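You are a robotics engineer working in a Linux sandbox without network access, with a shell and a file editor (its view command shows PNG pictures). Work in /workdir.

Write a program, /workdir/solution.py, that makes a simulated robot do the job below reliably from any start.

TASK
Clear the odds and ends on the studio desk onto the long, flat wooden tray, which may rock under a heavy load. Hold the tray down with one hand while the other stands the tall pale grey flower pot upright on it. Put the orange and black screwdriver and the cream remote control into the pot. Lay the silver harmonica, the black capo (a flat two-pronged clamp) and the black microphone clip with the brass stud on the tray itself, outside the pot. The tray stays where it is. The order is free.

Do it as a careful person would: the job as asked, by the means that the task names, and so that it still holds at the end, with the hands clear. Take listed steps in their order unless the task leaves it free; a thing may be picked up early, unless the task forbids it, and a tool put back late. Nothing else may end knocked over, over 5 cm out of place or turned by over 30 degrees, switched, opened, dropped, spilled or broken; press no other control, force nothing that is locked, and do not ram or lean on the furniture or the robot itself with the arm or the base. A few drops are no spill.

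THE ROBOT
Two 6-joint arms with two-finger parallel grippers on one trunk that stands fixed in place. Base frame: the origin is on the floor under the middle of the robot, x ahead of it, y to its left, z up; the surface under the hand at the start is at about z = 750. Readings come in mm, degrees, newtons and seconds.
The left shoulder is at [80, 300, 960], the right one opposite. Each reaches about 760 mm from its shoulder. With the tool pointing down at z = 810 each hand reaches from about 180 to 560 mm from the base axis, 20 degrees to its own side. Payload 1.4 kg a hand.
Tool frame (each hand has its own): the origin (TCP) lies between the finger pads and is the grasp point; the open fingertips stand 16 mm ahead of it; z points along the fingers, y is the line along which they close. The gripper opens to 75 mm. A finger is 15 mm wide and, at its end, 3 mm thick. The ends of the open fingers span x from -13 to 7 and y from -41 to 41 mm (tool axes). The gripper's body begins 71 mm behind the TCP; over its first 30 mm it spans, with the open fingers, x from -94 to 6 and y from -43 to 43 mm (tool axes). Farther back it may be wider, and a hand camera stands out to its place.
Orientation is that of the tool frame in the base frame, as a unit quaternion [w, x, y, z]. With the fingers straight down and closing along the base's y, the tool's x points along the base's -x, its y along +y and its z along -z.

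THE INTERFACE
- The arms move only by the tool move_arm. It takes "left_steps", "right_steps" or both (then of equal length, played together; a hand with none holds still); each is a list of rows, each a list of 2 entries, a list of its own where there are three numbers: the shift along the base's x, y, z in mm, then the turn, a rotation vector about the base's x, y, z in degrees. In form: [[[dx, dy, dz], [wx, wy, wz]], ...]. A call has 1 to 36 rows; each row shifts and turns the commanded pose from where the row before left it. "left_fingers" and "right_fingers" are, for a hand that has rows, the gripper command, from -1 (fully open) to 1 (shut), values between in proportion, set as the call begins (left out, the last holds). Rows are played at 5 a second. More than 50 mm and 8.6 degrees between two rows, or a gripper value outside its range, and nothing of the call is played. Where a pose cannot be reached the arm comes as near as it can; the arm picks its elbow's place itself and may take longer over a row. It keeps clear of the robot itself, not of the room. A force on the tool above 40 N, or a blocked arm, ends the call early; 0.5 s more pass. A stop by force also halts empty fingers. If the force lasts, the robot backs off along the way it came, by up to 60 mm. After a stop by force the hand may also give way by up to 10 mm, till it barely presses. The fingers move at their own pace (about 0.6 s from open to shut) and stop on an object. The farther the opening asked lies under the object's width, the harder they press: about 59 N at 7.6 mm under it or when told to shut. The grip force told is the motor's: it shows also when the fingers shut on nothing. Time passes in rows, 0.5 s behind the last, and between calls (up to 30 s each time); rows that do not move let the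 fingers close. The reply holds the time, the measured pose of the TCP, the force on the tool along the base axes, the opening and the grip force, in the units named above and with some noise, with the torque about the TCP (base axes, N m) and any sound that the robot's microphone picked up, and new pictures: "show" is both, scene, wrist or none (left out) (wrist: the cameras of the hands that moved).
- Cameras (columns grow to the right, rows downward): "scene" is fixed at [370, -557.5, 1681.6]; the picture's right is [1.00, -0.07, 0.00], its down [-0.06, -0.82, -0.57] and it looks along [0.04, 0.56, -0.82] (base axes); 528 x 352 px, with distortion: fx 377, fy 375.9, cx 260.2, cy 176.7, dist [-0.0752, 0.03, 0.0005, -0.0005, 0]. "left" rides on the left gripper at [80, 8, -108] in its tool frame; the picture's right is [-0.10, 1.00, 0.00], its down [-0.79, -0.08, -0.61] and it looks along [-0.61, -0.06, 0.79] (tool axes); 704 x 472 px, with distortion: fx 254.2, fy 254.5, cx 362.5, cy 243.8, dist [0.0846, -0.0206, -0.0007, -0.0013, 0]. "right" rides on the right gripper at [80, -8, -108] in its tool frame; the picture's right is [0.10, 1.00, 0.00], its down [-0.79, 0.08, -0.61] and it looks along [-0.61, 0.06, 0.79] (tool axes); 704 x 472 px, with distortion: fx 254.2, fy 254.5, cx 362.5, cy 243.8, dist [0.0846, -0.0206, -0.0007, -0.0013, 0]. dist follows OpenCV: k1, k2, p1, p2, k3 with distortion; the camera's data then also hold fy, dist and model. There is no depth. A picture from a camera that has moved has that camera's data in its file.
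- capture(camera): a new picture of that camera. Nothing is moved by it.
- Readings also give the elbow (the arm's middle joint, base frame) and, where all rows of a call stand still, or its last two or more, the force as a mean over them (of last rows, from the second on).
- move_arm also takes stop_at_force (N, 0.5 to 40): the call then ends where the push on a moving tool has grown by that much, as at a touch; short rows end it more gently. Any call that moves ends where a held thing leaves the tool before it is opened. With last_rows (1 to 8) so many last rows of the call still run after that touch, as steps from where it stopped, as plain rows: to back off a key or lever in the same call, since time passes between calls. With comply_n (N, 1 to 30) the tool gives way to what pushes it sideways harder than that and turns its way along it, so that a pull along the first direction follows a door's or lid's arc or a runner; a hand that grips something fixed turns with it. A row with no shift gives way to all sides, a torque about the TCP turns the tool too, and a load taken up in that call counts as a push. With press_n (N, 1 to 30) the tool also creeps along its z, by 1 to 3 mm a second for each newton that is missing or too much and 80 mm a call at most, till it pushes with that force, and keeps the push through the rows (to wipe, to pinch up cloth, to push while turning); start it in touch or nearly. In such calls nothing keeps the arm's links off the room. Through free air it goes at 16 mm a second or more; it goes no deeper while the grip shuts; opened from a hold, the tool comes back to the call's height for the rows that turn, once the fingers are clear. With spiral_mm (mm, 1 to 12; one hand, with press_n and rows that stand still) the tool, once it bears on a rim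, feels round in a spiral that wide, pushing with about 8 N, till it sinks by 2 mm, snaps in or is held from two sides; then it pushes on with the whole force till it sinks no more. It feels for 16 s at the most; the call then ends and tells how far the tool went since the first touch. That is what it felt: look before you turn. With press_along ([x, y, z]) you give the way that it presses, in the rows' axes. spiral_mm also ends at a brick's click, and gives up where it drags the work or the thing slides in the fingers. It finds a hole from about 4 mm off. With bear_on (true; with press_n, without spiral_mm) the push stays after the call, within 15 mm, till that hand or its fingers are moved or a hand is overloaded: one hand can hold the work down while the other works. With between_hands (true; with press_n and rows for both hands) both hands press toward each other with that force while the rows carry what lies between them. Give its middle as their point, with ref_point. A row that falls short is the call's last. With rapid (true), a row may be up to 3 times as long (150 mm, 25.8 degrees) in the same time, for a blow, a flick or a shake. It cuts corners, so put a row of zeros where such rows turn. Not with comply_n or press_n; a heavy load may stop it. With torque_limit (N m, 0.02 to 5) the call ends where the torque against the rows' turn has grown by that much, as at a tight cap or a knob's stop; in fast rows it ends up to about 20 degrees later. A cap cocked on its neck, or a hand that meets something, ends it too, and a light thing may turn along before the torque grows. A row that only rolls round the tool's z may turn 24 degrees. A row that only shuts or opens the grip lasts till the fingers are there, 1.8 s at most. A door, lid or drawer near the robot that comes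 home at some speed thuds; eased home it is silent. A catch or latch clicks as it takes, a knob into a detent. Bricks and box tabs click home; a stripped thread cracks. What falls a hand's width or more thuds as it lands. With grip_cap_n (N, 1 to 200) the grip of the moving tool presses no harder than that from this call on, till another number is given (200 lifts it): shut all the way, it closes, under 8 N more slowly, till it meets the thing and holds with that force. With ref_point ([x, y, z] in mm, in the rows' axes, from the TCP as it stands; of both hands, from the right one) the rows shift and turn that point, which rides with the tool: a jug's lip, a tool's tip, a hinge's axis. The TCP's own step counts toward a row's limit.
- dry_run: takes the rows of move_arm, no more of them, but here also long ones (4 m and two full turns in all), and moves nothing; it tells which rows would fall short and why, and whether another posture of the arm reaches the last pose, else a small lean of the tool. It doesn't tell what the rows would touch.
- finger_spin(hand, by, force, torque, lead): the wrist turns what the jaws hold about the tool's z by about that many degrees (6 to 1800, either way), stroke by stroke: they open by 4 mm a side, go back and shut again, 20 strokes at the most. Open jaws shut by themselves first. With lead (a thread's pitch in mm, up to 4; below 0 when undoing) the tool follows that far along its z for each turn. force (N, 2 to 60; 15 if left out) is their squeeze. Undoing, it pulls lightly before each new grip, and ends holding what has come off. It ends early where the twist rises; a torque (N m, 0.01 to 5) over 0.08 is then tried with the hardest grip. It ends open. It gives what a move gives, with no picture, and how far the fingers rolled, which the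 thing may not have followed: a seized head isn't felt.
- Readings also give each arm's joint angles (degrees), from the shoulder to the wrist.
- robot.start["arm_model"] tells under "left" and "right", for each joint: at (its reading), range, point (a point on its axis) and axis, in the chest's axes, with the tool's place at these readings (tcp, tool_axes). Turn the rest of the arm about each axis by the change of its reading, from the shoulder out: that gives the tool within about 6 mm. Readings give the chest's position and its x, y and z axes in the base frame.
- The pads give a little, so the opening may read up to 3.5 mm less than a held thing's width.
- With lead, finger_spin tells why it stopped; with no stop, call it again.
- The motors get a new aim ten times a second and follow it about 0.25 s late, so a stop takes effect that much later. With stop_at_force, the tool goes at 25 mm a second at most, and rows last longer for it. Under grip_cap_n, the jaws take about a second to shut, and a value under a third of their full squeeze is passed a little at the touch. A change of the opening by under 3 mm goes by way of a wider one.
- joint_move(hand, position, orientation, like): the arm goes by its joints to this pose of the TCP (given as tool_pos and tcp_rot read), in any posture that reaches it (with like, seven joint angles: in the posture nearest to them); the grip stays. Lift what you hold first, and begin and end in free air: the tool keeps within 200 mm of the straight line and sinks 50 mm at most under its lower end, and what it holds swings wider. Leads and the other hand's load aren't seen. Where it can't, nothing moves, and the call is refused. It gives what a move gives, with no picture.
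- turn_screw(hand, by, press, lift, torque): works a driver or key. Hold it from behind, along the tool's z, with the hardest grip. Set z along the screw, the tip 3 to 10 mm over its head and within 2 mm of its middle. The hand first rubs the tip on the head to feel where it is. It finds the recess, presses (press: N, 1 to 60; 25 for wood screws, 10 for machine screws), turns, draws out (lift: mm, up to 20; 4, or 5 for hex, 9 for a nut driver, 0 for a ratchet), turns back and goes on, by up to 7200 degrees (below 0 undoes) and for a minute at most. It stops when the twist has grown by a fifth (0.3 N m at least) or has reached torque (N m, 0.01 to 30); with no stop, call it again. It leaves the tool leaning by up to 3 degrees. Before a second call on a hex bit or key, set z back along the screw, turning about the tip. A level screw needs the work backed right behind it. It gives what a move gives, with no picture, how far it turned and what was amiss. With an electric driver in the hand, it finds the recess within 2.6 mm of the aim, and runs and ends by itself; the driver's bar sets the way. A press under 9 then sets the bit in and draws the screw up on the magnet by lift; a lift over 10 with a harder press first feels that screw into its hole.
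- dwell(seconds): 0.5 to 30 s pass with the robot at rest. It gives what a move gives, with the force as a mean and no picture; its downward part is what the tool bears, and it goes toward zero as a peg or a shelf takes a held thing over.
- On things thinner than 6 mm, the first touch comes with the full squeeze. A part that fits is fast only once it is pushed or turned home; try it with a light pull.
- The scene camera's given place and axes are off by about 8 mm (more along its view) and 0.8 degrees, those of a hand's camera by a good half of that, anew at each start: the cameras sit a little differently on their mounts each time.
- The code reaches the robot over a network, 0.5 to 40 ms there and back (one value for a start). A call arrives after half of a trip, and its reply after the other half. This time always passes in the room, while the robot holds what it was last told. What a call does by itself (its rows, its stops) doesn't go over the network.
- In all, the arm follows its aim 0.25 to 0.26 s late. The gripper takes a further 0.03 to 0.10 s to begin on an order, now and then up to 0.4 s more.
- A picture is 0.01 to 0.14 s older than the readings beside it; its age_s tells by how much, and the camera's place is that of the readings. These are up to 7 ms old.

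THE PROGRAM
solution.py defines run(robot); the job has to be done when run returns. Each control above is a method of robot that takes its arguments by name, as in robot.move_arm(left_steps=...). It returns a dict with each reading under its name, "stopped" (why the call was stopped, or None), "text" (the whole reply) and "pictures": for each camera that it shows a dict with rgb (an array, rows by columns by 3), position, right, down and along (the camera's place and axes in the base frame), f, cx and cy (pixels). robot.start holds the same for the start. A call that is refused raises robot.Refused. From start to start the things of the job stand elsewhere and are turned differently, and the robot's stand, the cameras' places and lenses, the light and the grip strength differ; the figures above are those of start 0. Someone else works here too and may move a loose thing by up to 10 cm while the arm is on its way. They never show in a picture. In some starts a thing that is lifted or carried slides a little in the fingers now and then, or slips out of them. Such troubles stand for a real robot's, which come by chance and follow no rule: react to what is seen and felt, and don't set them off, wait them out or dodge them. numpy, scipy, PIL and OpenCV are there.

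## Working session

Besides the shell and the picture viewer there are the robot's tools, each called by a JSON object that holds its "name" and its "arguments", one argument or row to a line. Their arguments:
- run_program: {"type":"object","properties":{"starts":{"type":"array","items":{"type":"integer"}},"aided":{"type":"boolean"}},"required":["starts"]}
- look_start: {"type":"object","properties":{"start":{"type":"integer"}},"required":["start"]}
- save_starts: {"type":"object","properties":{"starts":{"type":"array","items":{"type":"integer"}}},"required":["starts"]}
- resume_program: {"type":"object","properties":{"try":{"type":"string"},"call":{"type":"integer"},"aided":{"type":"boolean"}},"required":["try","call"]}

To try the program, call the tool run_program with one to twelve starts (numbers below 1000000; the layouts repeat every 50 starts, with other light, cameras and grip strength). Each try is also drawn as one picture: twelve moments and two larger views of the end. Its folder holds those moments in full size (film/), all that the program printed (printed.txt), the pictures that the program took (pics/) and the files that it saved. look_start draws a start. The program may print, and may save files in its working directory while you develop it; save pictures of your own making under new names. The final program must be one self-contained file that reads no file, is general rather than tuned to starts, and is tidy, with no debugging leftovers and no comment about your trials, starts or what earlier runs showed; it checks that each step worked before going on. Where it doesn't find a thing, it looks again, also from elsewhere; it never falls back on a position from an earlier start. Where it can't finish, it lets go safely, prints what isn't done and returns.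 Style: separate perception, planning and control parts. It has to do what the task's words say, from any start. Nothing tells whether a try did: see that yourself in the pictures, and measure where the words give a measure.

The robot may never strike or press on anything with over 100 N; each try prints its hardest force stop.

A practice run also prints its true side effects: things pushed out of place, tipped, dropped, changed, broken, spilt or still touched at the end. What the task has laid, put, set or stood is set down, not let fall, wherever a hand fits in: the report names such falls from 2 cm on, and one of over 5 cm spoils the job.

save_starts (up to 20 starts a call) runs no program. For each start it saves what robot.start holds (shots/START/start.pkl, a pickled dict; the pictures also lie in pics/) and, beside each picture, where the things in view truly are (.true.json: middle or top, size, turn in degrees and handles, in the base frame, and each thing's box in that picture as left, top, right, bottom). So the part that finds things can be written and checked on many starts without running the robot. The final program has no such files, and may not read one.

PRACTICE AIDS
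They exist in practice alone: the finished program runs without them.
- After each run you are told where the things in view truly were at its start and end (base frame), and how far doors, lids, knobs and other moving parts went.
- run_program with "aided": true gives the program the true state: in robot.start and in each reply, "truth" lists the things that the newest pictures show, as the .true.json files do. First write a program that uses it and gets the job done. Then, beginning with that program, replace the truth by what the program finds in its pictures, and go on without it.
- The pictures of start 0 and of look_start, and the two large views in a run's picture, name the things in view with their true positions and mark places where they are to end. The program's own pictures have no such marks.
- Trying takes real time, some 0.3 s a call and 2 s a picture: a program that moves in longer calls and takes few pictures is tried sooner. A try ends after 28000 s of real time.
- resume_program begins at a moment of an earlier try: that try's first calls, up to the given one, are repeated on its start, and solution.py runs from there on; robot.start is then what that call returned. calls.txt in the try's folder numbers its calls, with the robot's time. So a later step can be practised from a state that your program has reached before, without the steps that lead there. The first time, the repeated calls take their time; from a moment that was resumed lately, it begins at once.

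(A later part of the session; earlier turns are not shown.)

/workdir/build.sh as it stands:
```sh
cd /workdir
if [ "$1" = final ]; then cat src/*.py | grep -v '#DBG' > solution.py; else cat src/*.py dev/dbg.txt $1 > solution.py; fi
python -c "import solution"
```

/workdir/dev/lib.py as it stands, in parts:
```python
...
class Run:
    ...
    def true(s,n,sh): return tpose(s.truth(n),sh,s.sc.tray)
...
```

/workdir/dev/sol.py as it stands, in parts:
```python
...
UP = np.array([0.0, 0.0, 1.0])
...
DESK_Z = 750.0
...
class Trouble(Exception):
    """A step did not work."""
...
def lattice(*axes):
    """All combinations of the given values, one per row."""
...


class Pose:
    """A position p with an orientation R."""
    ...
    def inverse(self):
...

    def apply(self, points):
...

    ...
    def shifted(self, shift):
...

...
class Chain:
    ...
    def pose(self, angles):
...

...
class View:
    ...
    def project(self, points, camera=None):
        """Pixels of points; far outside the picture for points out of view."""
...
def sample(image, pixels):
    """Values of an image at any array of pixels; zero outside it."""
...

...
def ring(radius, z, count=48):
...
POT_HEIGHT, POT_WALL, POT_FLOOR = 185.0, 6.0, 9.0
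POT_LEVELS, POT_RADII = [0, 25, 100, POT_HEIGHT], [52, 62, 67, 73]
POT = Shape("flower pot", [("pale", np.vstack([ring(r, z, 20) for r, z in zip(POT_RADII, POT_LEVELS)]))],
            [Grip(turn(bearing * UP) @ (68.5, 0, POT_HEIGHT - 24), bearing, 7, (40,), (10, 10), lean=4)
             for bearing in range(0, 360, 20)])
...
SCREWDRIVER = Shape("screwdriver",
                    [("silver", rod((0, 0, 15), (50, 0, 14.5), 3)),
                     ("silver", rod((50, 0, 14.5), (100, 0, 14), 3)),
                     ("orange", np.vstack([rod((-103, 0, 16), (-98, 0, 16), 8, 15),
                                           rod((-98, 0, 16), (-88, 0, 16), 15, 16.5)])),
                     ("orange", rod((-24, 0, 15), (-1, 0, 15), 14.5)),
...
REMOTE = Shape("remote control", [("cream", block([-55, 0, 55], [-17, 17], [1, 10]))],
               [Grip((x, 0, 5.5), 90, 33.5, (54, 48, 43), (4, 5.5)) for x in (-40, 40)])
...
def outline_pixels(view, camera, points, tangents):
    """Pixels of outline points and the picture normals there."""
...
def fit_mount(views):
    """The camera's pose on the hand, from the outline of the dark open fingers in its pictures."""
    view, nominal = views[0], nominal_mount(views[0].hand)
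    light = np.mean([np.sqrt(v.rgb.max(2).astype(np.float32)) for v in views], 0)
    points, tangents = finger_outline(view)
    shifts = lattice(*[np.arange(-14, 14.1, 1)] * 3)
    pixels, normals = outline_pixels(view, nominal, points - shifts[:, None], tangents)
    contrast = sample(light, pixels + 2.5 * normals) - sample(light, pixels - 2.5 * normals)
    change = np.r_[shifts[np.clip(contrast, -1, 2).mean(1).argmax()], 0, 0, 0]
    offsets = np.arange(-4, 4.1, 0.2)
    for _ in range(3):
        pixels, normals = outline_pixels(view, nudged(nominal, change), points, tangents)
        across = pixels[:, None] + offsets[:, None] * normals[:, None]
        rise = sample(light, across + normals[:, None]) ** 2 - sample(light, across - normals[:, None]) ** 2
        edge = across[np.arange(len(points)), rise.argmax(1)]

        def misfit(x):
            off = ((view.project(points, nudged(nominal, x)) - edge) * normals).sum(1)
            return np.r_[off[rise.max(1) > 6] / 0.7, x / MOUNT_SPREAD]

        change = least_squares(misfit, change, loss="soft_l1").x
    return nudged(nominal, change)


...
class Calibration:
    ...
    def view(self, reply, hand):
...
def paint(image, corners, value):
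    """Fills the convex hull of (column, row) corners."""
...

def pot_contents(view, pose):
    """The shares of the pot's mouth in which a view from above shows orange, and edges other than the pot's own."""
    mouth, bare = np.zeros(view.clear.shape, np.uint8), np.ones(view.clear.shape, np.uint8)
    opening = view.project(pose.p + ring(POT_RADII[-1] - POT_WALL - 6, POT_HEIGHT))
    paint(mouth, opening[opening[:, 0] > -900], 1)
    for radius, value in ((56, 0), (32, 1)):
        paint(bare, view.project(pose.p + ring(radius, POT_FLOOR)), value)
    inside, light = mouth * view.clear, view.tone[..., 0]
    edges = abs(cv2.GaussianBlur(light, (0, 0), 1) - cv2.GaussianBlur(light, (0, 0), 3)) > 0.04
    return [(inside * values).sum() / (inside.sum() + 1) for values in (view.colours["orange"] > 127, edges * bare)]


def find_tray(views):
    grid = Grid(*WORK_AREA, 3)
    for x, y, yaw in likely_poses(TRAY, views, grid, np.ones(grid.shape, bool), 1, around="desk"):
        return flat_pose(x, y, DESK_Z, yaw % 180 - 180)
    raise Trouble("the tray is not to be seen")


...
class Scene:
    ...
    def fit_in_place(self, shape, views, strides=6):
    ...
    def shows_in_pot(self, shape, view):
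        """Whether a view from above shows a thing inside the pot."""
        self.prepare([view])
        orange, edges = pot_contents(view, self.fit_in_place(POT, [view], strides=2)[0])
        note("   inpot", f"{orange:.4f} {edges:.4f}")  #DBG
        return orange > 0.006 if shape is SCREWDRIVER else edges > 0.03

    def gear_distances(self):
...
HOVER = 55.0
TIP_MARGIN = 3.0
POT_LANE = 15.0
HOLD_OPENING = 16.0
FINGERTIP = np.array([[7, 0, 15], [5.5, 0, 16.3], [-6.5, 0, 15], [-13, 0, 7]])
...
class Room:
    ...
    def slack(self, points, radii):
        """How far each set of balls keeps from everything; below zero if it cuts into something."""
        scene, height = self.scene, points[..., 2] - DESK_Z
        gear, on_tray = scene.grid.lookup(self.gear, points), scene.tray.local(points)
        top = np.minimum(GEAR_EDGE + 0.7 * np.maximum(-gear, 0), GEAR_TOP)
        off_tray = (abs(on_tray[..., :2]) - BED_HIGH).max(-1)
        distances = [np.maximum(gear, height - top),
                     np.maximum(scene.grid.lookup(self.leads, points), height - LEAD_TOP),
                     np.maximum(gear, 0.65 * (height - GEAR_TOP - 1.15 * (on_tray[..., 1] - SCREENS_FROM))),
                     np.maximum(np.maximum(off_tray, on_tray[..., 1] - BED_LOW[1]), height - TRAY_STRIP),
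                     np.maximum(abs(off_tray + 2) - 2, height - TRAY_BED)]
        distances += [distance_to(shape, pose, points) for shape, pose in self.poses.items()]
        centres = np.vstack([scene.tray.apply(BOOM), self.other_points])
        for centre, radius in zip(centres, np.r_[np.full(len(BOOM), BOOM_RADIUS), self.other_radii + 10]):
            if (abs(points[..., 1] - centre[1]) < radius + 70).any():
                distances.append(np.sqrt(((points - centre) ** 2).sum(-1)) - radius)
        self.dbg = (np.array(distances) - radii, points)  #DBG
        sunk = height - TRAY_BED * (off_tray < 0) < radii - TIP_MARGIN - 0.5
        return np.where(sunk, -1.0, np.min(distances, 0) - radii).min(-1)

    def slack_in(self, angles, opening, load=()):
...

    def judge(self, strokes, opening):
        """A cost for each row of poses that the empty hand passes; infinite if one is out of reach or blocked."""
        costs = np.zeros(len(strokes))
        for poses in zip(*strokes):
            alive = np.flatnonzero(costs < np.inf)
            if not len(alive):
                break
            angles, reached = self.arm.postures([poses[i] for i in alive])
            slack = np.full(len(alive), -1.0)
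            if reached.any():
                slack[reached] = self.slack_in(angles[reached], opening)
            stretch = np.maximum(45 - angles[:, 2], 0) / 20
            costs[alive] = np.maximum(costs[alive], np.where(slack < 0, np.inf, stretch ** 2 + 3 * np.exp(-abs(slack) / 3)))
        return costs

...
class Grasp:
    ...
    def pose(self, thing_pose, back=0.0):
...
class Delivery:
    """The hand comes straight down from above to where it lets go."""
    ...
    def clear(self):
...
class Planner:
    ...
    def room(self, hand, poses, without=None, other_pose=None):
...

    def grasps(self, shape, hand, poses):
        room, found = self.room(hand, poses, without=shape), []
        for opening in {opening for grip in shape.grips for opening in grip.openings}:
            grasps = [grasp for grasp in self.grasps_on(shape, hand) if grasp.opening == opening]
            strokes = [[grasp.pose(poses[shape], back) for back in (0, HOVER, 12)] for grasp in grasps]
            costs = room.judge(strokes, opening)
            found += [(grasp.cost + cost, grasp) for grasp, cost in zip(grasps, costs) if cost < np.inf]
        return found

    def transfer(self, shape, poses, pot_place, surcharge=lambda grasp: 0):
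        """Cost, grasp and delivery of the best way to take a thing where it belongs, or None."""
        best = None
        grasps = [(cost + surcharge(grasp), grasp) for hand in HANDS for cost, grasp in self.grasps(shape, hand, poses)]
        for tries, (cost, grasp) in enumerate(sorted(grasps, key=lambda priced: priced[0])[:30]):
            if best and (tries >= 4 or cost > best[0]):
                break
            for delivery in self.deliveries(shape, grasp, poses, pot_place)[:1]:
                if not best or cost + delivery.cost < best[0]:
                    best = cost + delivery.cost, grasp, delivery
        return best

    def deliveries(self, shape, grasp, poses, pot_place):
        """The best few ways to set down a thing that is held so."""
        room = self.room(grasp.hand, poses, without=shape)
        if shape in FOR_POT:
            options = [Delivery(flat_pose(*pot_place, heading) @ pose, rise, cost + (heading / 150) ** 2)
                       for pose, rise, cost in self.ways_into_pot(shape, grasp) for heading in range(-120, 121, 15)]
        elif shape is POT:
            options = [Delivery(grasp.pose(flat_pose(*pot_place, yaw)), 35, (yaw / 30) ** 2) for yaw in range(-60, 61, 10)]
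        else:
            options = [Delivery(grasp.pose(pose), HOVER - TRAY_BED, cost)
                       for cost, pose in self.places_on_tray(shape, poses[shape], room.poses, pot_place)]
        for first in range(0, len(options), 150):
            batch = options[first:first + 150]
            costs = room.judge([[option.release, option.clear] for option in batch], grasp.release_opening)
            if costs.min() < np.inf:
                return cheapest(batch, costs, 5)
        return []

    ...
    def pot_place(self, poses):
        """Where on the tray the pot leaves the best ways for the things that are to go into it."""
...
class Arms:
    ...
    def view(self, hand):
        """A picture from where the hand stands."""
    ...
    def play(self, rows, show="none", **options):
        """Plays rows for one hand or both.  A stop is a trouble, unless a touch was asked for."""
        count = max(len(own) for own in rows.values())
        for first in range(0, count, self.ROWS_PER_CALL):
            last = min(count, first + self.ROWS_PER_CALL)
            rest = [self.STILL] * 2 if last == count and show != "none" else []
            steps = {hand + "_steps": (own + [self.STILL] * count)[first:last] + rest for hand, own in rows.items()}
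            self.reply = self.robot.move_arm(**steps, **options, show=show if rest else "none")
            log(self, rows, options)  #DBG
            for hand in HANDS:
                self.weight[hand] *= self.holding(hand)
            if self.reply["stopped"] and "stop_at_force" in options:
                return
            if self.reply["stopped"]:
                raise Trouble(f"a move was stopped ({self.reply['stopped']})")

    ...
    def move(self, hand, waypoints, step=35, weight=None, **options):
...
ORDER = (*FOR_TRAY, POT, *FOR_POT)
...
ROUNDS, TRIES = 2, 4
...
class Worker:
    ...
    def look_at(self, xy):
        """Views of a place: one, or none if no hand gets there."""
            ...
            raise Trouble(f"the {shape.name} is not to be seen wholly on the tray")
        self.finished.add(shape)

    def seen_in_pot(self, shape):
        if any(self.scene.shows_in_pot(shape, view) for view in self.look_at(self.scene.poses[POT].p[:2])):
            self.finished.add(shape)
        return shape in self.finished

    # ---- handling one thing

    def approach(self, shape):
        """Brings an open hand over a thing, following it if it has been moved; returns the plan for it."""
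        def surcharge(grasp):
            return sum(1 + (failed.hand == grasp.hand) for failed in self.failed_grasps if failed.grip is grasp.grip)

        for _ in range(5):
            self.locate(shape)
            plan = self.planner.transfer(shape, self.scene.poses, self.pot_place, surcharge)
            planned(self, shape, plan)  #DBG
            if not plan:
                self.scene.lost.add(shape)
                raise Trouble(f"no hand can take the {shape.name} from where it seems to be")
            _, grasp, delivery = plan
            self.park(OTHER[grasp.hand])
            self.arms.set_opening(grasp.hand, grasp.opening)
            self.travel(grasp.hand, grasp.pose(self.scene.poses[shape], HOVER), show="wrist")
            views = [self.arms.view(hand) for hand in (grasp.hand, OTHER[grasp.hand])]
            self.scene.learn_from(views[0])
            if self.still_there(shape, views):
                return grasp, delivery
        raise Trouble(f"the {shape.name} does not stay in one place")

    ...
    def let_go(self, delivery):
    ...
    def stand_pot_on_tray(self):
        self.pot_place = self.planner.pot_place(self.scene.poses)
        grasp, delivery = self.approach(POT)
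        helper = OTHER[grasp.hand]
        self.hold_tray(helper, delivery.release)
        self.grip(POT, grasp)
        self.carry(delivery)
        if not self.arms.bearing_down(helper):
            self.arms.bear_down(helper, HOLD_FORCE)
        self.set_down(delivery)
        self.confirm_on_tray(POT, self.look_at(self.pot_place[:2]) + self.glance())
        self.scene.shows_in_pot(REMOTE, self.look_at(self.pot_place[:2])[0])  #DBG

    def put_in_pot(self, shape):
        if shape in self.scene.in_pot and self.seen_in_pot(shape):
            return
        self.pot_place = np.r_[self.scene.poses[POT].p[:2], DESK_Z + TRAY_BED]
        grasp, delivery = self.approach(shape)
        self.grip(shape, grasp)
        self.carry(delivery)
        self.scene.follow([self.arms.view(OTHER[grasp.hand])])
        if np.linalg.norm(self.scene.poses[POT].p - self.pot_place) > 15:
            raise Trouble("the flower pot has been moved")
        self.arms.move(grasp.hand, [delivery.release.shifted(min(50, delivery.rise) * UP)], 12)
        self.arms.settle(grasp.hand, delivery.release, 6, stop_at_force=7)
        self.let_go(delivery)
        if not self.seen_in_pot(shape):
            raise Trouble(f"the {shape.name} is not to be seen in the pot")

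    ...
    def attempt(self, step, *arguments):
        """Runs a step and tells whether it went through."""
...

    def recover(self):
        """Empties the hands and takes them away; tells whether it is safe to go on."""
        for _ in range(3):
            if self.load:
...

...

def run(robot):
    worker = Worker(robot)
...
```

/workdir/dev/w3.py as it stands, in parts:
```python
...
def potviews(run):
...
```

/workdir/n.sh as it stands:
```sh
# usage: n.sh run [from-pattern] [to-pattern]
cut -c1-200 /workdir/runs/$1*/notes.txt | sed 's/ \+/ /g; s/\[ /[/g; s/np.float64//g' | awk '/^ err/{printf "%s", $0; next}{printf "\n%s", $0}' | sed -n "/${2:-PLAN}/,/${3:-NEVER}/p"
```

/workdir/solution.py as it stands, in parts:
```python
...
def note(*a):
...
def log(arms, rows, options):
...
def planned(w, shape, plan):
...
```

View /workdir/pics/a.png

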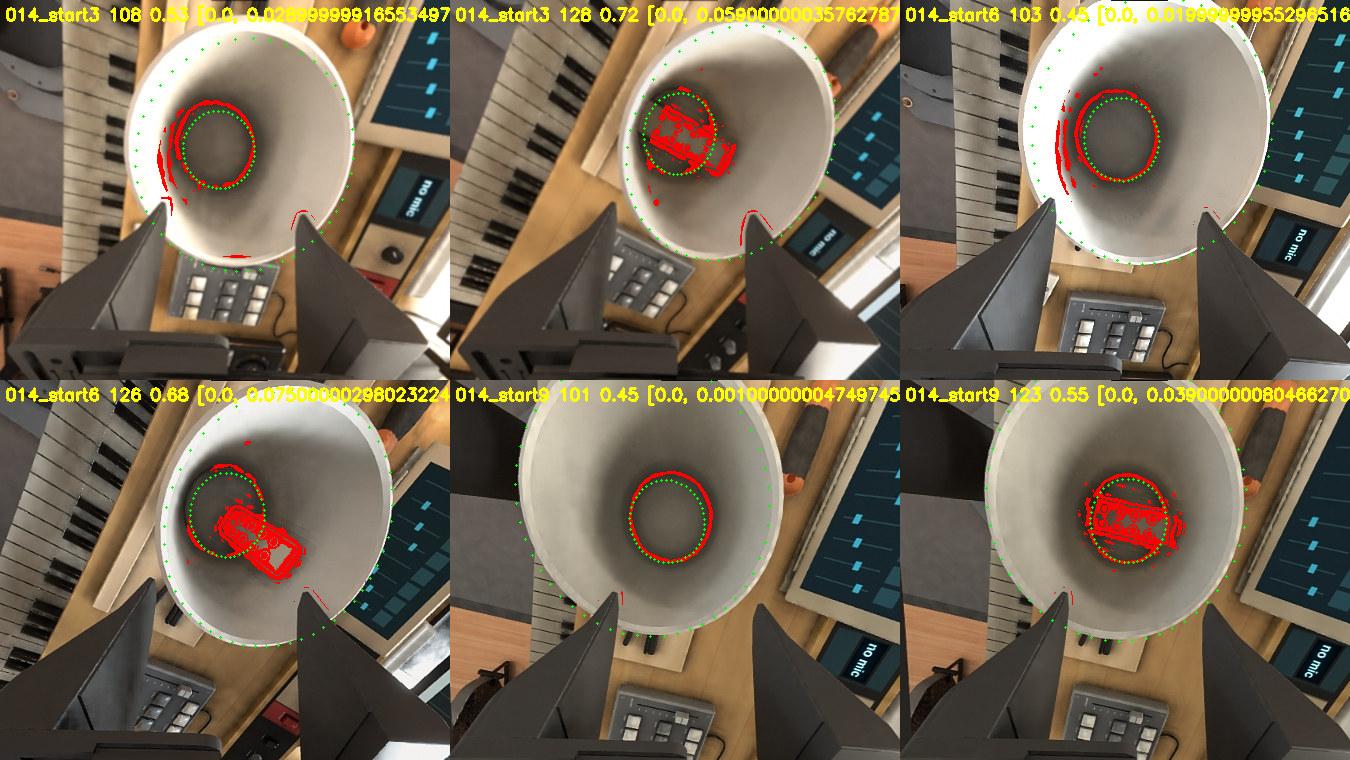

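```bash
cd /workdir && python - <<'E'
from dev.ed import sub
sub('c',('def pot_contents','def find_tray'),'''def pot_contents(view, pose):
    """The shares of the pot's mouth in which a view from above shows orange, and corners: the pot itself has none."""
    mouth = np.zeros(view.clear.shape, np.uint8)
    opening = view.project(pose.p + ring(POT_RADII[-1] - POT_WALL - 6, POT_HEIGHT))
    if (opening[:, 0] > -900).sum() > 2:
        paint(mouth, opening[opening[:, 0] > -900], 1)
    inside = mouth * cv2.erode(view.clear, np.ones((15, 15)))
    marks = view.colours["orange"] > 127, cv2.cornerMinEigenVal(view.tone[..., 0], 9) > CORNER
    return [(inside * marked).sum() / (inside.sum() + 1) for marked in marks]


''')
sub('b',('    shifts = lattice(*[np.arange(-14, 14.1, 1)] * 3)','    offsets = np.arange(-4, 4.1, 0.2)'),'''
    def contrast(shifts):
        pixels, normals = outline_pixels(view, nominal, points - shifts[:, None], tangents)
        return np.clip(sample(light, pixels + 2.5 * normals) - sample(light, pixels - 2.5 * normals), -1, 2).mean(1)

    shifts = lattice(*[np.arange(-14, 14.1, 1)] * 3)
    change = np.r_[shifts[np.concatenate([contrast(some) for some in np.array_split(shifts, 20)]).argmax()], 0, 0, 0]
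''')
E
cat > dev/t1.py <<'E'
from w3 import *
sol.note=lambda *a:None
for d in sorted(glob.glob('/workdir/runs/01[34]*')):
    if not os.path.exists(d+'/log.pkl'): continue
    R,o=potviews(os.path.basename(d));out=os.path.basename(d);last=0
    for n,h in o:
        if n-last<5: continue
        last=n
        R.sc.poses={POT:Pose(R.true(n,POT).p)};v=R.view(n,h);P,q=R.sc.fit_in_place(POT,[v],2);out+=f' | {n}'
        for sol.CORNER in (3e-5,1e-4,2e-4,4e-4): out+=f' {1000*pot_contents(v,P)[1]:.1f}'
    print(out)
E
python dev/t1.py; sh n.sh 014_start9 "PLAN remo" | cut -c1-220
```

```text
013_start1 | 119 588.0 403.1 321.2 241.4 | 143 907.4 631.3 449.0 328.5
013_start2 | 119 649.7 402.8 274.7 166.7 | 142 909.4 620.7 446.1 345.0
013_start4 | 116 542.2 326.8 254.7 183.0 | 137 892.7 539.9 417.1 316.1
013_start5 | 119 564.9 316.3 218.9 138.9 | 143 772.6 443.8 356.4 275.8
014_start10 | 111 522.1 153.6 58.2 13.7 | 117 519.5 158.6 59.6 16.4 | 138 545.2 327.3 239.0 169.6 | 167 768.8 501.7 400.8 320.2 | 198 784.6 533.7 426.7 334.7
014_start3 | 102 597.0 291.4 132.2 47.1 | 108 594.4 301.7 137.8 54.5 | 128 517.9 339.2 263.4 195.6 | 152 766.2 554.8 453.4 353.1
014_start6 | 99 592.4 281.1 130.2 43.2 | 105 577.5 273.2 118.7 42.8 | 126 662.6 452.2 308.0 207.8 | 150 904.0 639.5 476.5 394.4
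014_start9 | 97 511.7 137.2 45.8 6.0 | 103 476.4 124.6 46.4 9.9 | 123 528.5 279.0 209.0 156.6 | 168 740.0 439.9 314.0 253.7
PLAN remote control c5.3 right grip1 op54 [334.4 -273.3 766.3] z [-0.0, -0.34, -0.94] -> [7. 23. 88.] [428. -18. 883.9] [0.64, 0.0, -0.77]
 #104 t251 r n5 {'fingers': -0.44} [437.3 -57.7 989.7] F [5.5, 1.85, 1.24] w 54.1 0.0 
 #105 t259 r n34 [332.5 -274.2 824.9] F [-0.15, -0.07, 1.46] w 54.1 0.1 pic  err [-1.9 -0.9 3.5] 0.8
 #106 t260 l n1 [280.3 291.1 964.7] F [0.73, -0.15, -0.19] w 74.9 0.1 pic 
 seen remote control [334.4 -316.4 750. ] 90 q1.06 off [0.2 -0. 0. ] 0 tilt 0 @ 106
 #107 t263 r n3 [334.4 -272.6 806.6] F [-0.94, -0.69, 1.9] w 54.1 0.0 pic  err [0.4 0.4 0.3] 0.3
 seen remote control [334. -315.6 750. ] 90 q1.05 off [-0.1 0.7 0. ] 0 tilt 0 @ 107
 #108 t265 r n3 [334.3 -272.5 793.5] F [1.3, -1.0, 1.1] w 54.1 0.0  err [0.7 -0.3 1.2] 0.3
 #109 t267 r n4 [333.5 -271.8 777.8] F [0.5, -0.4, 1.4] w 54.1 0.0  err [-0.2 0.4 -0.5] 0.3
 #110 t268 r n4 [334.1 -272.1 769.6] F [-2.9, 0.5, 8.0] w 54.1 0.2  err [0.5 0.1 4.3] 0.2
 #111 t270 r n5 {'fingers': 1.0} [333. -273.6 769.3] F [-2.28, 0.1, 6.23] w 33.3 59.7 
 #112 t272 r n7 [334.1 -271. 807.4] F [-0.9, -0.3, -1.8] w 33.3 59.5  err [0.5 1.2 -6. ] 0.9
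 #113 t274 r n1 [334.2 -271. 807.4] F [-0.24, 0.44, -2.8] w 33.3 60.4 pic 
 peek true-model [0.5 -0.1 -3.4] yaw 1 tilt 1 1 foot 785.0 791 @ 113
 #114 t279 r n24 [427.8 -16.6 1072.4] F [-5.4, -7.6, -6.0] w 32.9 59.4  err [-0.2 1.4 0.6] 0.8
 #115 t281 l n1 [280.2 291.2 964.8] F [0.64, -0.17, 0.05] w 74.9 0.2 pic 
 #116 t284 r n12 [426.2 -18.7 933.7] F [0.8, 2.2, 2.2] w 32.9 60.0  err [-1.8 -0.7 -0.2] 0.5
 #117 t287 r n7 {'t_force': 7.0} [429.4 -19.7 884. ] F [0.7, -0.1, 0.9] w 32.9 60.2  err [1.4 -1.7 0.1] 0.2
 #118 t288 r n1 [429.4 -19.8 883.9] F [-0.21, 0.4, 1.4] w 32.9 60.8 pic 
 peek true-model [-0.8 1. -4.7] yaw 0 tilt 61 60 foot 786.0 791 @ 118
 #119 t290 r n5 {'fingers': -0.21} [429.3 -19.9 883.8] F [-0.26, 0.11, 1.42] w 46.2 0.0 
 #120 t294 r n19 [428.9 -17.7 1073.2] F [-7.3, -9.7, -7.0] w 46.2 0.0  err [0.9 0.3 1.3] 0.1
 #121 t300 r n22 [431.4 -54.8 991.6] F [-6.7, -2.1, -2.1] w 46.2 0.1  err [-1.1 0.3 -2.3] 0.5
 #122 t302 r n5 {'fingers': -1.0} [430.2 -55.2 990.9] F [-5.71, -2.17, -2.14] w 74.9 0.2 
 #123 t303 r n1 [430.3 -55.2 990.9] F [-5.09, -2.1, -1.74] w 74.9 0.1 pic 
 inpot 0.0000 0.0387
 #124 t305 l n1 [280.1 291.1 964.8] F [0.58, 0.14, -0.18] w 74.9 0.0 pic 
 #125 t306 r n1 [430.3 -55.2 990.9] F [-4.91, -1.66, -1.98] w 74.9 0.1 pic 
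PLAN screwdriver c11.4 left grip0 op54 [524.6 79.7 771.2] z [-0.08, -0.34, -0.94] -> [6. 14. 151.] [408. -18. 968.6] [1.0, 0.0, 0.09]
 #126 t311 r n16 [282.6 -289.2 964.2] F [6.2, 1.3, 2.1] w 74.9 0.0  err [2.6 0.8 4.2] 1.0
 #127 t313 l n5 {'fingers': -0.44} [280.1 290.9 964.9] F [0.76, 0.22, -0.16] w 54.0 0.0 
 #128 t318 l n19 [529.9 78.3 827.1] F [-7.98, 3.91, 0.2] w 54.0 0.0 pic  err [0.5 -1.3 1.1] 0.2
 #129 t319 r n1 [281.9 -289.4 963.6] F [2.8, 0.83, 0.98] w 74.9 0.0 pic 
 seen screwdriver [524.4 143.5 750. ] 89 q0.97 off [-0.5 -0.1 0. ] 0 tilt 0 @ 129
 #130 t322 l n2 [524.6 80.6 802.2] F [9.58, -3.82, -1.15] w 54.0 0.1 pic  err [-2.8 1.7 -8.8] 1.7
 seen screwdriver [525.5 140.5 750. ] 88 q0.96 off [0.6 -3.1 0. ] -1 tilt 0 @ 130
 #131 t323 l n2 [528.4 74.9 802.1] F [1.1, 0.0, -1.4] w 54.0 0.1  err [2.1 -1. 5. ] 0.8
 #132 t325 l n4 [525.4 75.9 784.3] F [3.3, -1.7, 1.3] w 54.0 0.0  err [0.3 0. 1.2] 0.5
 #133 t326 l n4 [524.2 75.3 773.6] F [0.9, 1.2, 1.5] w 54.0 0.1  err [0.2 -0.7 3.5] 0.3
 #134 t328 l n5 {'fingers': 1.0} [524. 75.7 772.8] F [3.16, -1.12, 1.59] w 33.1 60.4 
 #135 t330 l n7 [528.2 75.9 814.1] F [-5.8, 3.3, -1.1] w 33.1 60.3  err [0.1 0.1 -3.9] 0.5
 #136 t332 l n1 [528.2 75.8 814.1] F [-6.03, 2.39, -0.67] w 33.1 59.4 pic 
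 peek true-model [-1.4 1.2 -2.4] yaw 1 tilt 0 0 foot 791.0 792 @ 136
 #137 t334 l n26 [564.9 36.5 920.8] F [-6.6, 3.4, -0.5] w 0.0 39.6 stopped in row 8 (left hand): the held thing left the tool; the commanded pose is now the measured one
TROUBLE a move was stopped (stopped in row 8 (left hand): the held thing left the tool; the commanded pose is now the measured one)
 #138 t336 l n5 [563.8 36.7 953.3] F [-11.2, 6.6, -3.9] w 0.0 40.0  err [-1.1 0.2 -7.5] 1.2
 #139 t341 l n21 [282. 291. 959.2] F [4.3, -1.4, 1.2] w 0.0 40.0  err [2. 1. -0.8] 0.3
 #140 t343 l n5 {'fingers': -1.0} [281.4 292. 959. ] F [2.84, -1.05, 0.53] w 75.2 0.0 
 #141 t344 l n1 [281.3 292. 959. ] F [2.48, -0.54, 0.85] w 75.2 0.1 pic 
 #142 t346 r n1 [281.1 -289.2 963.6] F [0.19, 0.34, -0.15] w 74.9 0.0 pic 
search screwdriver
 #143 t350 l n17 [555.7 142.5 904. ] F [-9.8, 1.8, -2.0] w 75.2 0.1  err [0.5 1.6 -1.3] 0.5
 #144 t352 l n1 [555.8 142.5 904.1] F [-6.91, 1.44, -1.47] w 75.2 0.0 pic 
 fits [(array([502., 129.]), 76, 0.74), (array([475., 22.]), -103, 0.57), (array([501., 130.]), 76, 0.73), (array([420., 98.]), 173, 0.2)]
 seen screwdriver [501.6 129.4 750. ] 76 q0.74 off [-2.4 -0.1 26. ] 2 tilt 136 @ 144
PLAN screwdriver c42.3 left grip0 op54 [487.8 70.6 770. ] z [-0.29, -0.72, -0.63] -> [4. -43. 146.] [418. -18. 893.6] [0.5, 0.0, -0.87]
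 #145 t356 l n5 {'fingers': -0.44} [555.9 141.9 902.6] F [2.2, 0.15, 0.58] w 53.9 0.1 
 #146 t363 l n35 [496.5 75.7 830.6] F [-5.5, 0.9, 0.6] w 53.9 0.0 
 #147 t364 l n35 [497.3 68.9 828. ] F [-8.43, 1.8, 0.43] w 53.9 0.0 pic  err [0.2 0.5 3.8] 0.7
 #148 t366 r n1 [281.1 -289.3 963.6] F [0.11, 0.26, 0.16] w 74.9 0.0 pic 
 fits [(array([477., 26.]), -104, 0.62), (array([354., 67.]), -12, 0.0), (array([438., 79.]), -46, 0.31)]
 seen screwdriver [501.2 132. 750. ] 77 q0.83 off [-2.7 2.5 26. ] 2 tilt 136 @ 148
 #149 t370 l n3 [493.8 71.4 803.7] F [5.4, -1.57, -1.01] w 53.9 0.1 pic  err [-0.9 -0.1 -5.7] 0.4
 fits [(array([480., 28.]), -102, 0.58), (array([502., 133.]), 78, 0.64), (array([361., 120.]), 26, 0.0)]
 seen screwdriver [501.2 132. 750. ] 78 q0.76 off [-2.7 2.5 26. ] 4 tilt 136 @ 149
 #150 t373 l n2 [493.1 72. 795.2] F [11.3, -1.6, -2.1] w 53.9 0.1  err [-0.5 0.1 -0.4] 0.0
 #151 t374 l n3 [493.1 71.8 785.9] F [0.5, -0.1, 1.0] w 53.9 0.0  err [1.9 -0.6 4.1] 0.6
 #152 t376 l n5 [489.1 71.8 771. ] F [-4.6, 1.2, 2.6] w 53.9 0.0  err [0.1 -1.1 2. ] 0.3
 #153 t378 l n5 {'fingers': 1.0} [487.6 72.4 770.3] F [-0.85, -0.01, 1.6] w 31.8 60.1 
 #154 t380 l n7 [496.1 72. 809. ] F [-7.7, 1.0, -1.1] w 31.8 60.2  err [-1.1 0.8 -7.3] 0.2
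 #155 t382 l n1 [496.5 72.3 809.4] F [-0.25, 0.18, -2.66] w 31.8 59.9 pic 
 peek true-model [4.2 -1.9 -6.8] yaw -3 tilt 135 0 foot 764.0 789 @ 155
 #156 t387 l n23 [419. -21.3 1013.5] F [1.0, -1.0, 0.9] w 30.8 60.3  err [1. -3.3 3.9] 0.8
 #157 t388 r n1 [281.2 -289.2 963.6] F [-0.07, -0.18, 0.09] w 74.9 0.0 pic 
 #158 t391 l n6 [416.7 -16.1 938.7] F [3.4, -6.4, 0.5] w 30.8 59.6  err [-1.3 1.9 -4.9] 0.9
 #159 t392 l n6 {'t_force': 7.0} [417.6 -16.2 930.5] F [3.6, -4.5, 0.5] w 30.8 59.8 stopped in row 3 (left hand): the force on the tool changed by as much as was asked; the commanded pose now li err [-0.4 1.8 36.9] 0.3
 #160 t394 l n5 {'t_force': 7.0} [416.4 -15. 928.7] F [-1.3, 0.9, -0.7] w 30.7 59.7 stopped in row 2 (left hand): the force on the tool changed by as much as was asked; the commanded pose now li err [-1.6 3. 35.1] 0.3
 #161 t394 l n5 {'t_force': 7.0} [418.2 -16.7 928.6] F [-0.3, -1.0, -0.2] w 30.7 59.8 stopped in row 1 (left hand): the force on the tool changed by as much as was asked; the commanded pose now li err [0.2 1.3 35. ] 0.3
 #162 t396 l n1 [418.5 -16.5 928.7] F [1.36, -2.0, 0.71] w 30.7 59.4 pic 
 peek true-model [-3.7 3.5 -6.4] yaw -4 tilt 120 22 foot 892.0 898 @ 162
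 #163 t398 l n5 {'fingers': -0.17} [418.7 -16.5 928.3] F [2.58, -3.19, 1.37] w 43.6 0.0 
 #164 t400 l n9 [419. -18.4 1014. ] F [-7.1, 8.8, -6.1] w 43.6 0.1  err [1. -0.4 4.4] 1.1
 #165 t406 l n23 [282.3 291. 960.7] F [-4.3, 0.7, -3.5] w 43.6 0.0  err [2.3 1. 0.7] 0.7
 #166 t408 l n5 {'fingers': -1.0} [282.4 291.3 960.6] F [-2.29, -0.49, -0.87] w 74.5 0.0 
 #167 t412 r n15 [359.3 -60.7 1027.5] F [-4.0, -1.7, -3.0] w 74.9 0.0  err [0.3 1.3 -2.1] 0.6
 #168 t413 r n1 [359.3 -60.7 1027.5] F [-3.6, -2.55, -2.04] w 74.9 0.0 pic 
 inpot 0.0417 0.0677
 #169 t415 r n1 [360.4 -61.1 1028.5] F [4.4, 2.0, 0.8] w 74.9 0.1  err [1.4 0.9 -1.2] 0.1
 #170 t416 r n1 [360.4 -61.2 1028.4] F [3.63, 1.48, 0.85] w 74.9 0.0 pic 
 seen flower pot [403.2 -16.5 761.8] 0 q0.87 off [-0.4 0.5 3.8] 82 tilt 0 @ 170
 #171 t421 r n15 [279.4 -288.6 962.4] F [4.6, 1.1, 1.9] w 74.9 0.1  err [-0.6 1.4 2.4] 0.7
 #172 t424 l n11 [420.7 163. 910.4] F [-4.8, 2.5, -0.7] w 74.5 0.0  err [-1.4 0.1 0.7] 0.7
 #173 t425 l n1 [420.9 162.6 910.2] F [-5.43, 2.51, -1.31] w 74.5 0.0 pic 
 fits [(array([407., 171.]), -1, 0.69), (array([596., 110.]), -91, 0.39), (array([372., 352.]), 104, 0.3), (array([395., 329.]), -9, 0.28)]
 seen harmonica [406.9 169.8 758. ] 0 q0.82 off [-1.8 -0.2 0. ] 0 tilt 0 @ 173
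 seen microphone clip [394.2 109. 758. ] -92 q0.84 off [-1.8 -0. 0. ] -1 tilt 0 @ 173
 #174 t429 l n11 [280.1 290.2 960.7] F [3.9, -1.1, 1.4] w 74.5 0.1  err [0.1 0.2 0.7] 0.6
 #175 t431 r n9 [412.1 -206.1 906.9] F [-8.6, -0.8, -0.7] w 74.9 0.1  err [0.4 -1.5 0.7] 0.6
 #176 t433 r n1 [412.2 -206. 907. ] F [-5.32, -1.14, -0.46] w 74.9 0.2 pic 
 seen capo [397.7 -167.2 758. ] -89 q0.83 off [-1.7 2.8 0. ] 0 tilt 0 @ 176
 #177 t436 r n9 [279.7 -288.1 959.4] F [5.6, 1.3, 0.6] w 74.9 0.1  err [-0.3 1.9 -0.6] 0.9
NoneType: None
 cpu 147
```

```bash
cd /workdir && sed -i 's/(3e-5,1e-4,2e-4,4e-4)/(2e-4,4e-4,8e-4,16e-4)/' dev/t1.py && python - <<'E'
from dev.ed import sub
sub('c','''    marks = view.colours["orange"] > 127, cv2.cornerMinEigenVal(view.tone[..., 0], 9) > CORNER
    return [(inside * marked).sum() / (inside.sum() + 1) for marked in marks]
''','''    corners = cv2.cornerMinEigenVal(cv2.GaussianBlur(view.tone[..., 0], (0, 0), 1), 9) > CORNER
    return [(inside * marked).sum() / (inside.sum() + 1) for marked in (view.colours["orange"] > 127, corners)]
''')
E
python dev/t1.py
```

```text
013_start1 | 119 266.1 184.4 113.9 72.7 | 143 366.2 268.1 168.7 103.9
013_start2 | 119 212.0 127.0 88.3 62.9 | 142 379.7 285.8 192.9 139.8
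013_start4 | 116 217.5 148.1 93.3 56.5 | 137 362.4 264.3 183.9 129.4
013_start5 | 119 175.6 111.4 78.3 53.6 | 143 304.2 240.8 167.8 106.3
014_start10 | 111 26.3 2.5 0.2 0.0 | 117 30.2 3.9 0.0 0.0 | 138 191.9 142.7 95.1 59.7 | 167 353.7 264.4 176.6 116.4 | 198 371.9 287.9 201.5 119.1
014_start3 | 102 85.0 29.1 8.4 0.6 | 108 92.7 32.2 10.8 1.9 | 128 228.8 165.0 105.9 68.6 | 152 406.2 294.9 195.0 122.9
014_start6 | 99 59.7 19.2 6.4 0.0 | 105 60.5 18.6 4.5 0.0 | 126 230.9 159.6 106.7 78.0 | 150 413.4 324.5 239.2 169.4
014_start9 | 97 7.1 0.0 0.0 0.0 | 103 9.8 0.0 0.0 0.0 | 123 161.9 118.1 86.7 62.5 | 168 266.7 210.0 159.8 117.7
```

```bash
cd /workdir && python - <<'E'
from dev.ed import sub
sub('c','> CORNER','> 1.5e-3',
'''        orange, edges = pot_contents(view, self.fit_in_place(POT, [view], strides=2)[0])
        note("   inpot", f"{orange:.4f} {edges:.4f}")  #DBG
        return orange > 0.006 if shape is SCREWDRIVER else edges > 0.03
''','''        orange, corners = pot_contents(view, self.fit_in_place(POT, [view], strides=2)[0])
        note("   inpot", f"{orange:.4f} {corners:.4f}")  #DBG
        return orange > 0.006 if shape is SCREWDRIVER else corners > 0.012
''')
sub('d','POT_LANE = 15.0','POT_LANE = 19.0',
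'np.where(sunk, -1.0, np.min(distances, 0) - radii)','(np.min(distances, 0) - radii).clip(max=np.where(sunk, BLOCKED, np.inf))',
'TIP_MARGIN = 3.0\n','TIP_MARGIN = 3.0\nBLOCKED = -10.0\n',
('''    def judge(self, strokes, opening):''','''        costs = np.zeros(len(strokes))'''),'''    def judge(self, strokes, opening, leeway=0):
        """A cost for each row of poses that the empty hand passes; infinite if one is out of reach or blocked.

        The leeway is taken off the margins.
        """
''',
'slack = np.full(len(alive), -1.0)','slack = np.full(len(alive), BLOCKED)',
'slack[reached] = self.slack_in(angles[reached], opening)','slack[reached] = self.slack_in(angles[reached], opening) + leeway',
'def grasps(self, shape, hand, poses):','def grasps(self, shape, hand, poses, leeway):',
'costs = room.judge(strokes, opening)','costs = room.judge(strokes, opening, leeway)',
'surcharge=lambda grasp: 0):','surcharge=lambda grasp: 0, leeway=0):',
'''        grasps = [(cost + surcharge(grasp), grasp) for hand in HANDS for cost, grasp in self.grasps(shape, hand, poses)]
''','''        grasps = [(cost + surcharge(grasp), grasp)
                  for hand in HANDS for cost, grasp in self.grasps(shape, hand, poses, leeway)]
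''',
'''    def deliveries(self, shape''','''    def best_transfer(self, shape, pot_place, failed_grasps):
        """Grasp and delivery for a thing, or None.  Margins are narrowed only where they leave no good way."""
        def surcharge(grasp):
            return sum(1 + (failed.hand == grasp.hand) for failed in failed_grasps if failed.grip is grasp.grip)

        least, best = np.inf, None
        for leeway, penalty in ((0, 0), (2.5, 25), (5, 100)):
            plan = least > penalty and self.transfer(shape, self.scene.poses, pot_place, surcharge, leeway)
            if plan and plan[0] + penalty < least:
                least, best = plan[0] + penalty, plan[1:]
        planned(self, shape, best and (least, *best))  #DBG
        return best

    def deliveries(self, shape''')
sub('e',('''        def surcharge(grasp):''','''        for _ in range(5):'''),'',
'''            plan = self.planner.transfer(shape, self.scene.poses, self.pot_place, surcharge)
            planned(self, shape, plan)  #DBG
''','''            plan = self.planner.best_transfer(shape, self.pot_place, self.failed_grasps)
''','_, grasp, delivery = plan','grasp, delivery = plan',
('''    def seen_in_pot(self, shape):''','''    # ---- handling one thing'''),'''    def confirm_in_pot(self, shape):
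        """Counts a thing as finished if a look from above shows it in the pot; tells whether it does."""
        if any(self.scene.shows_in_pot(shape, view) for view in self.look_at(self.scene.poses[POT].p[:2])):
            self.finished.add(shape)
        return shape in self.finished

''','if shape in self.scene.in_pot and self.seen_in_pot(shape):','if shape in self.scene.in_pot and self.confirm_in_pot(shape):',
'if not self.seen_in_pot(shape):','if not self.confirm_in_pot(shape):',
'''        self.scene.shows_in_pot(REMOTE, self.look_at(self.pot_place[:2])[0])  #DBG
''','',
('''    def recover(self):''','''def run(robot)'''),'''    def unload_here(self):
        """Lowers what a hand holds until it touches something, and lets go."""
        arms, grasp = self.arms, self.load.grasp
        start = arms.pose(grasp.hand)
        lowest = (start @ grasp.on_thing.inverse()).apply(self.load.shape.points)[:, 2].min()
        arms.move(grasp.hand, [start.shifted((DESK_Z - lowest) * UP)], 4, stop_at_force=10)
        self.let_go(Delivery(arms.pose(grasp.hand), HOVER, 0))

    def recover(self):
        """Empties the hands and takes them away; tells whether it is safe to go on."""
        for step in (self.unload, self.unload, self.unload_here, self.unload):
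            if self.load:
                self.attempt(step)
        return (not self.load and (self.attempt(self.clear_hands) or self.attempt(self.clear_hands))
                and self.attempt(self.locate, POT))

    def clear_desk(self):
        for _ in range(ROUNDS):
            for shape, _ in itertools.product(ORDER, range(TRIES)):
                if shape not in self.finished and not self.attempt(self.clear_away, shape) and not self.recover():
                    return
            if self.attempt(self.review) and self.finished == set(ORDER):
                return

    def work(self):
        if self.attempt(self.survey) or self.attempt(self.survey):
            self.clear_desk()
            self.attempt(self.clear_hands)


''',
'''            if self.reply["stopped"]:
                raise Trouble(f"a move was stopped ({self.reply['stopped']})")''','''            if self.reply["stopped"]:
                raise Trouble("a move was " + self.reply["stopped"].split(";")[0])''')
E
sh build.sh && python dev/sv.py 014_start10,014_start3
```

```text
014_start10 37s flow 0.74(2,1) scre 0.76(-2,1) remo 0.86(1,-1) harm 0.66(4,1) capo 0.74(-1,-1) micr 0.73(-0,1) | 7.0/42 | 2.9/73 | 5.3/75 730 MB
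014_start3 38s flow 0.75(0,0) scre 0.65(-1,0) remo 0.83(0,-0) harm 0.71(3,1) capo 0.67(-0,-1) micr 0.65(-1,-0) | 3.4/48 | 3.0/73 | 5.4/75 730 MB
```

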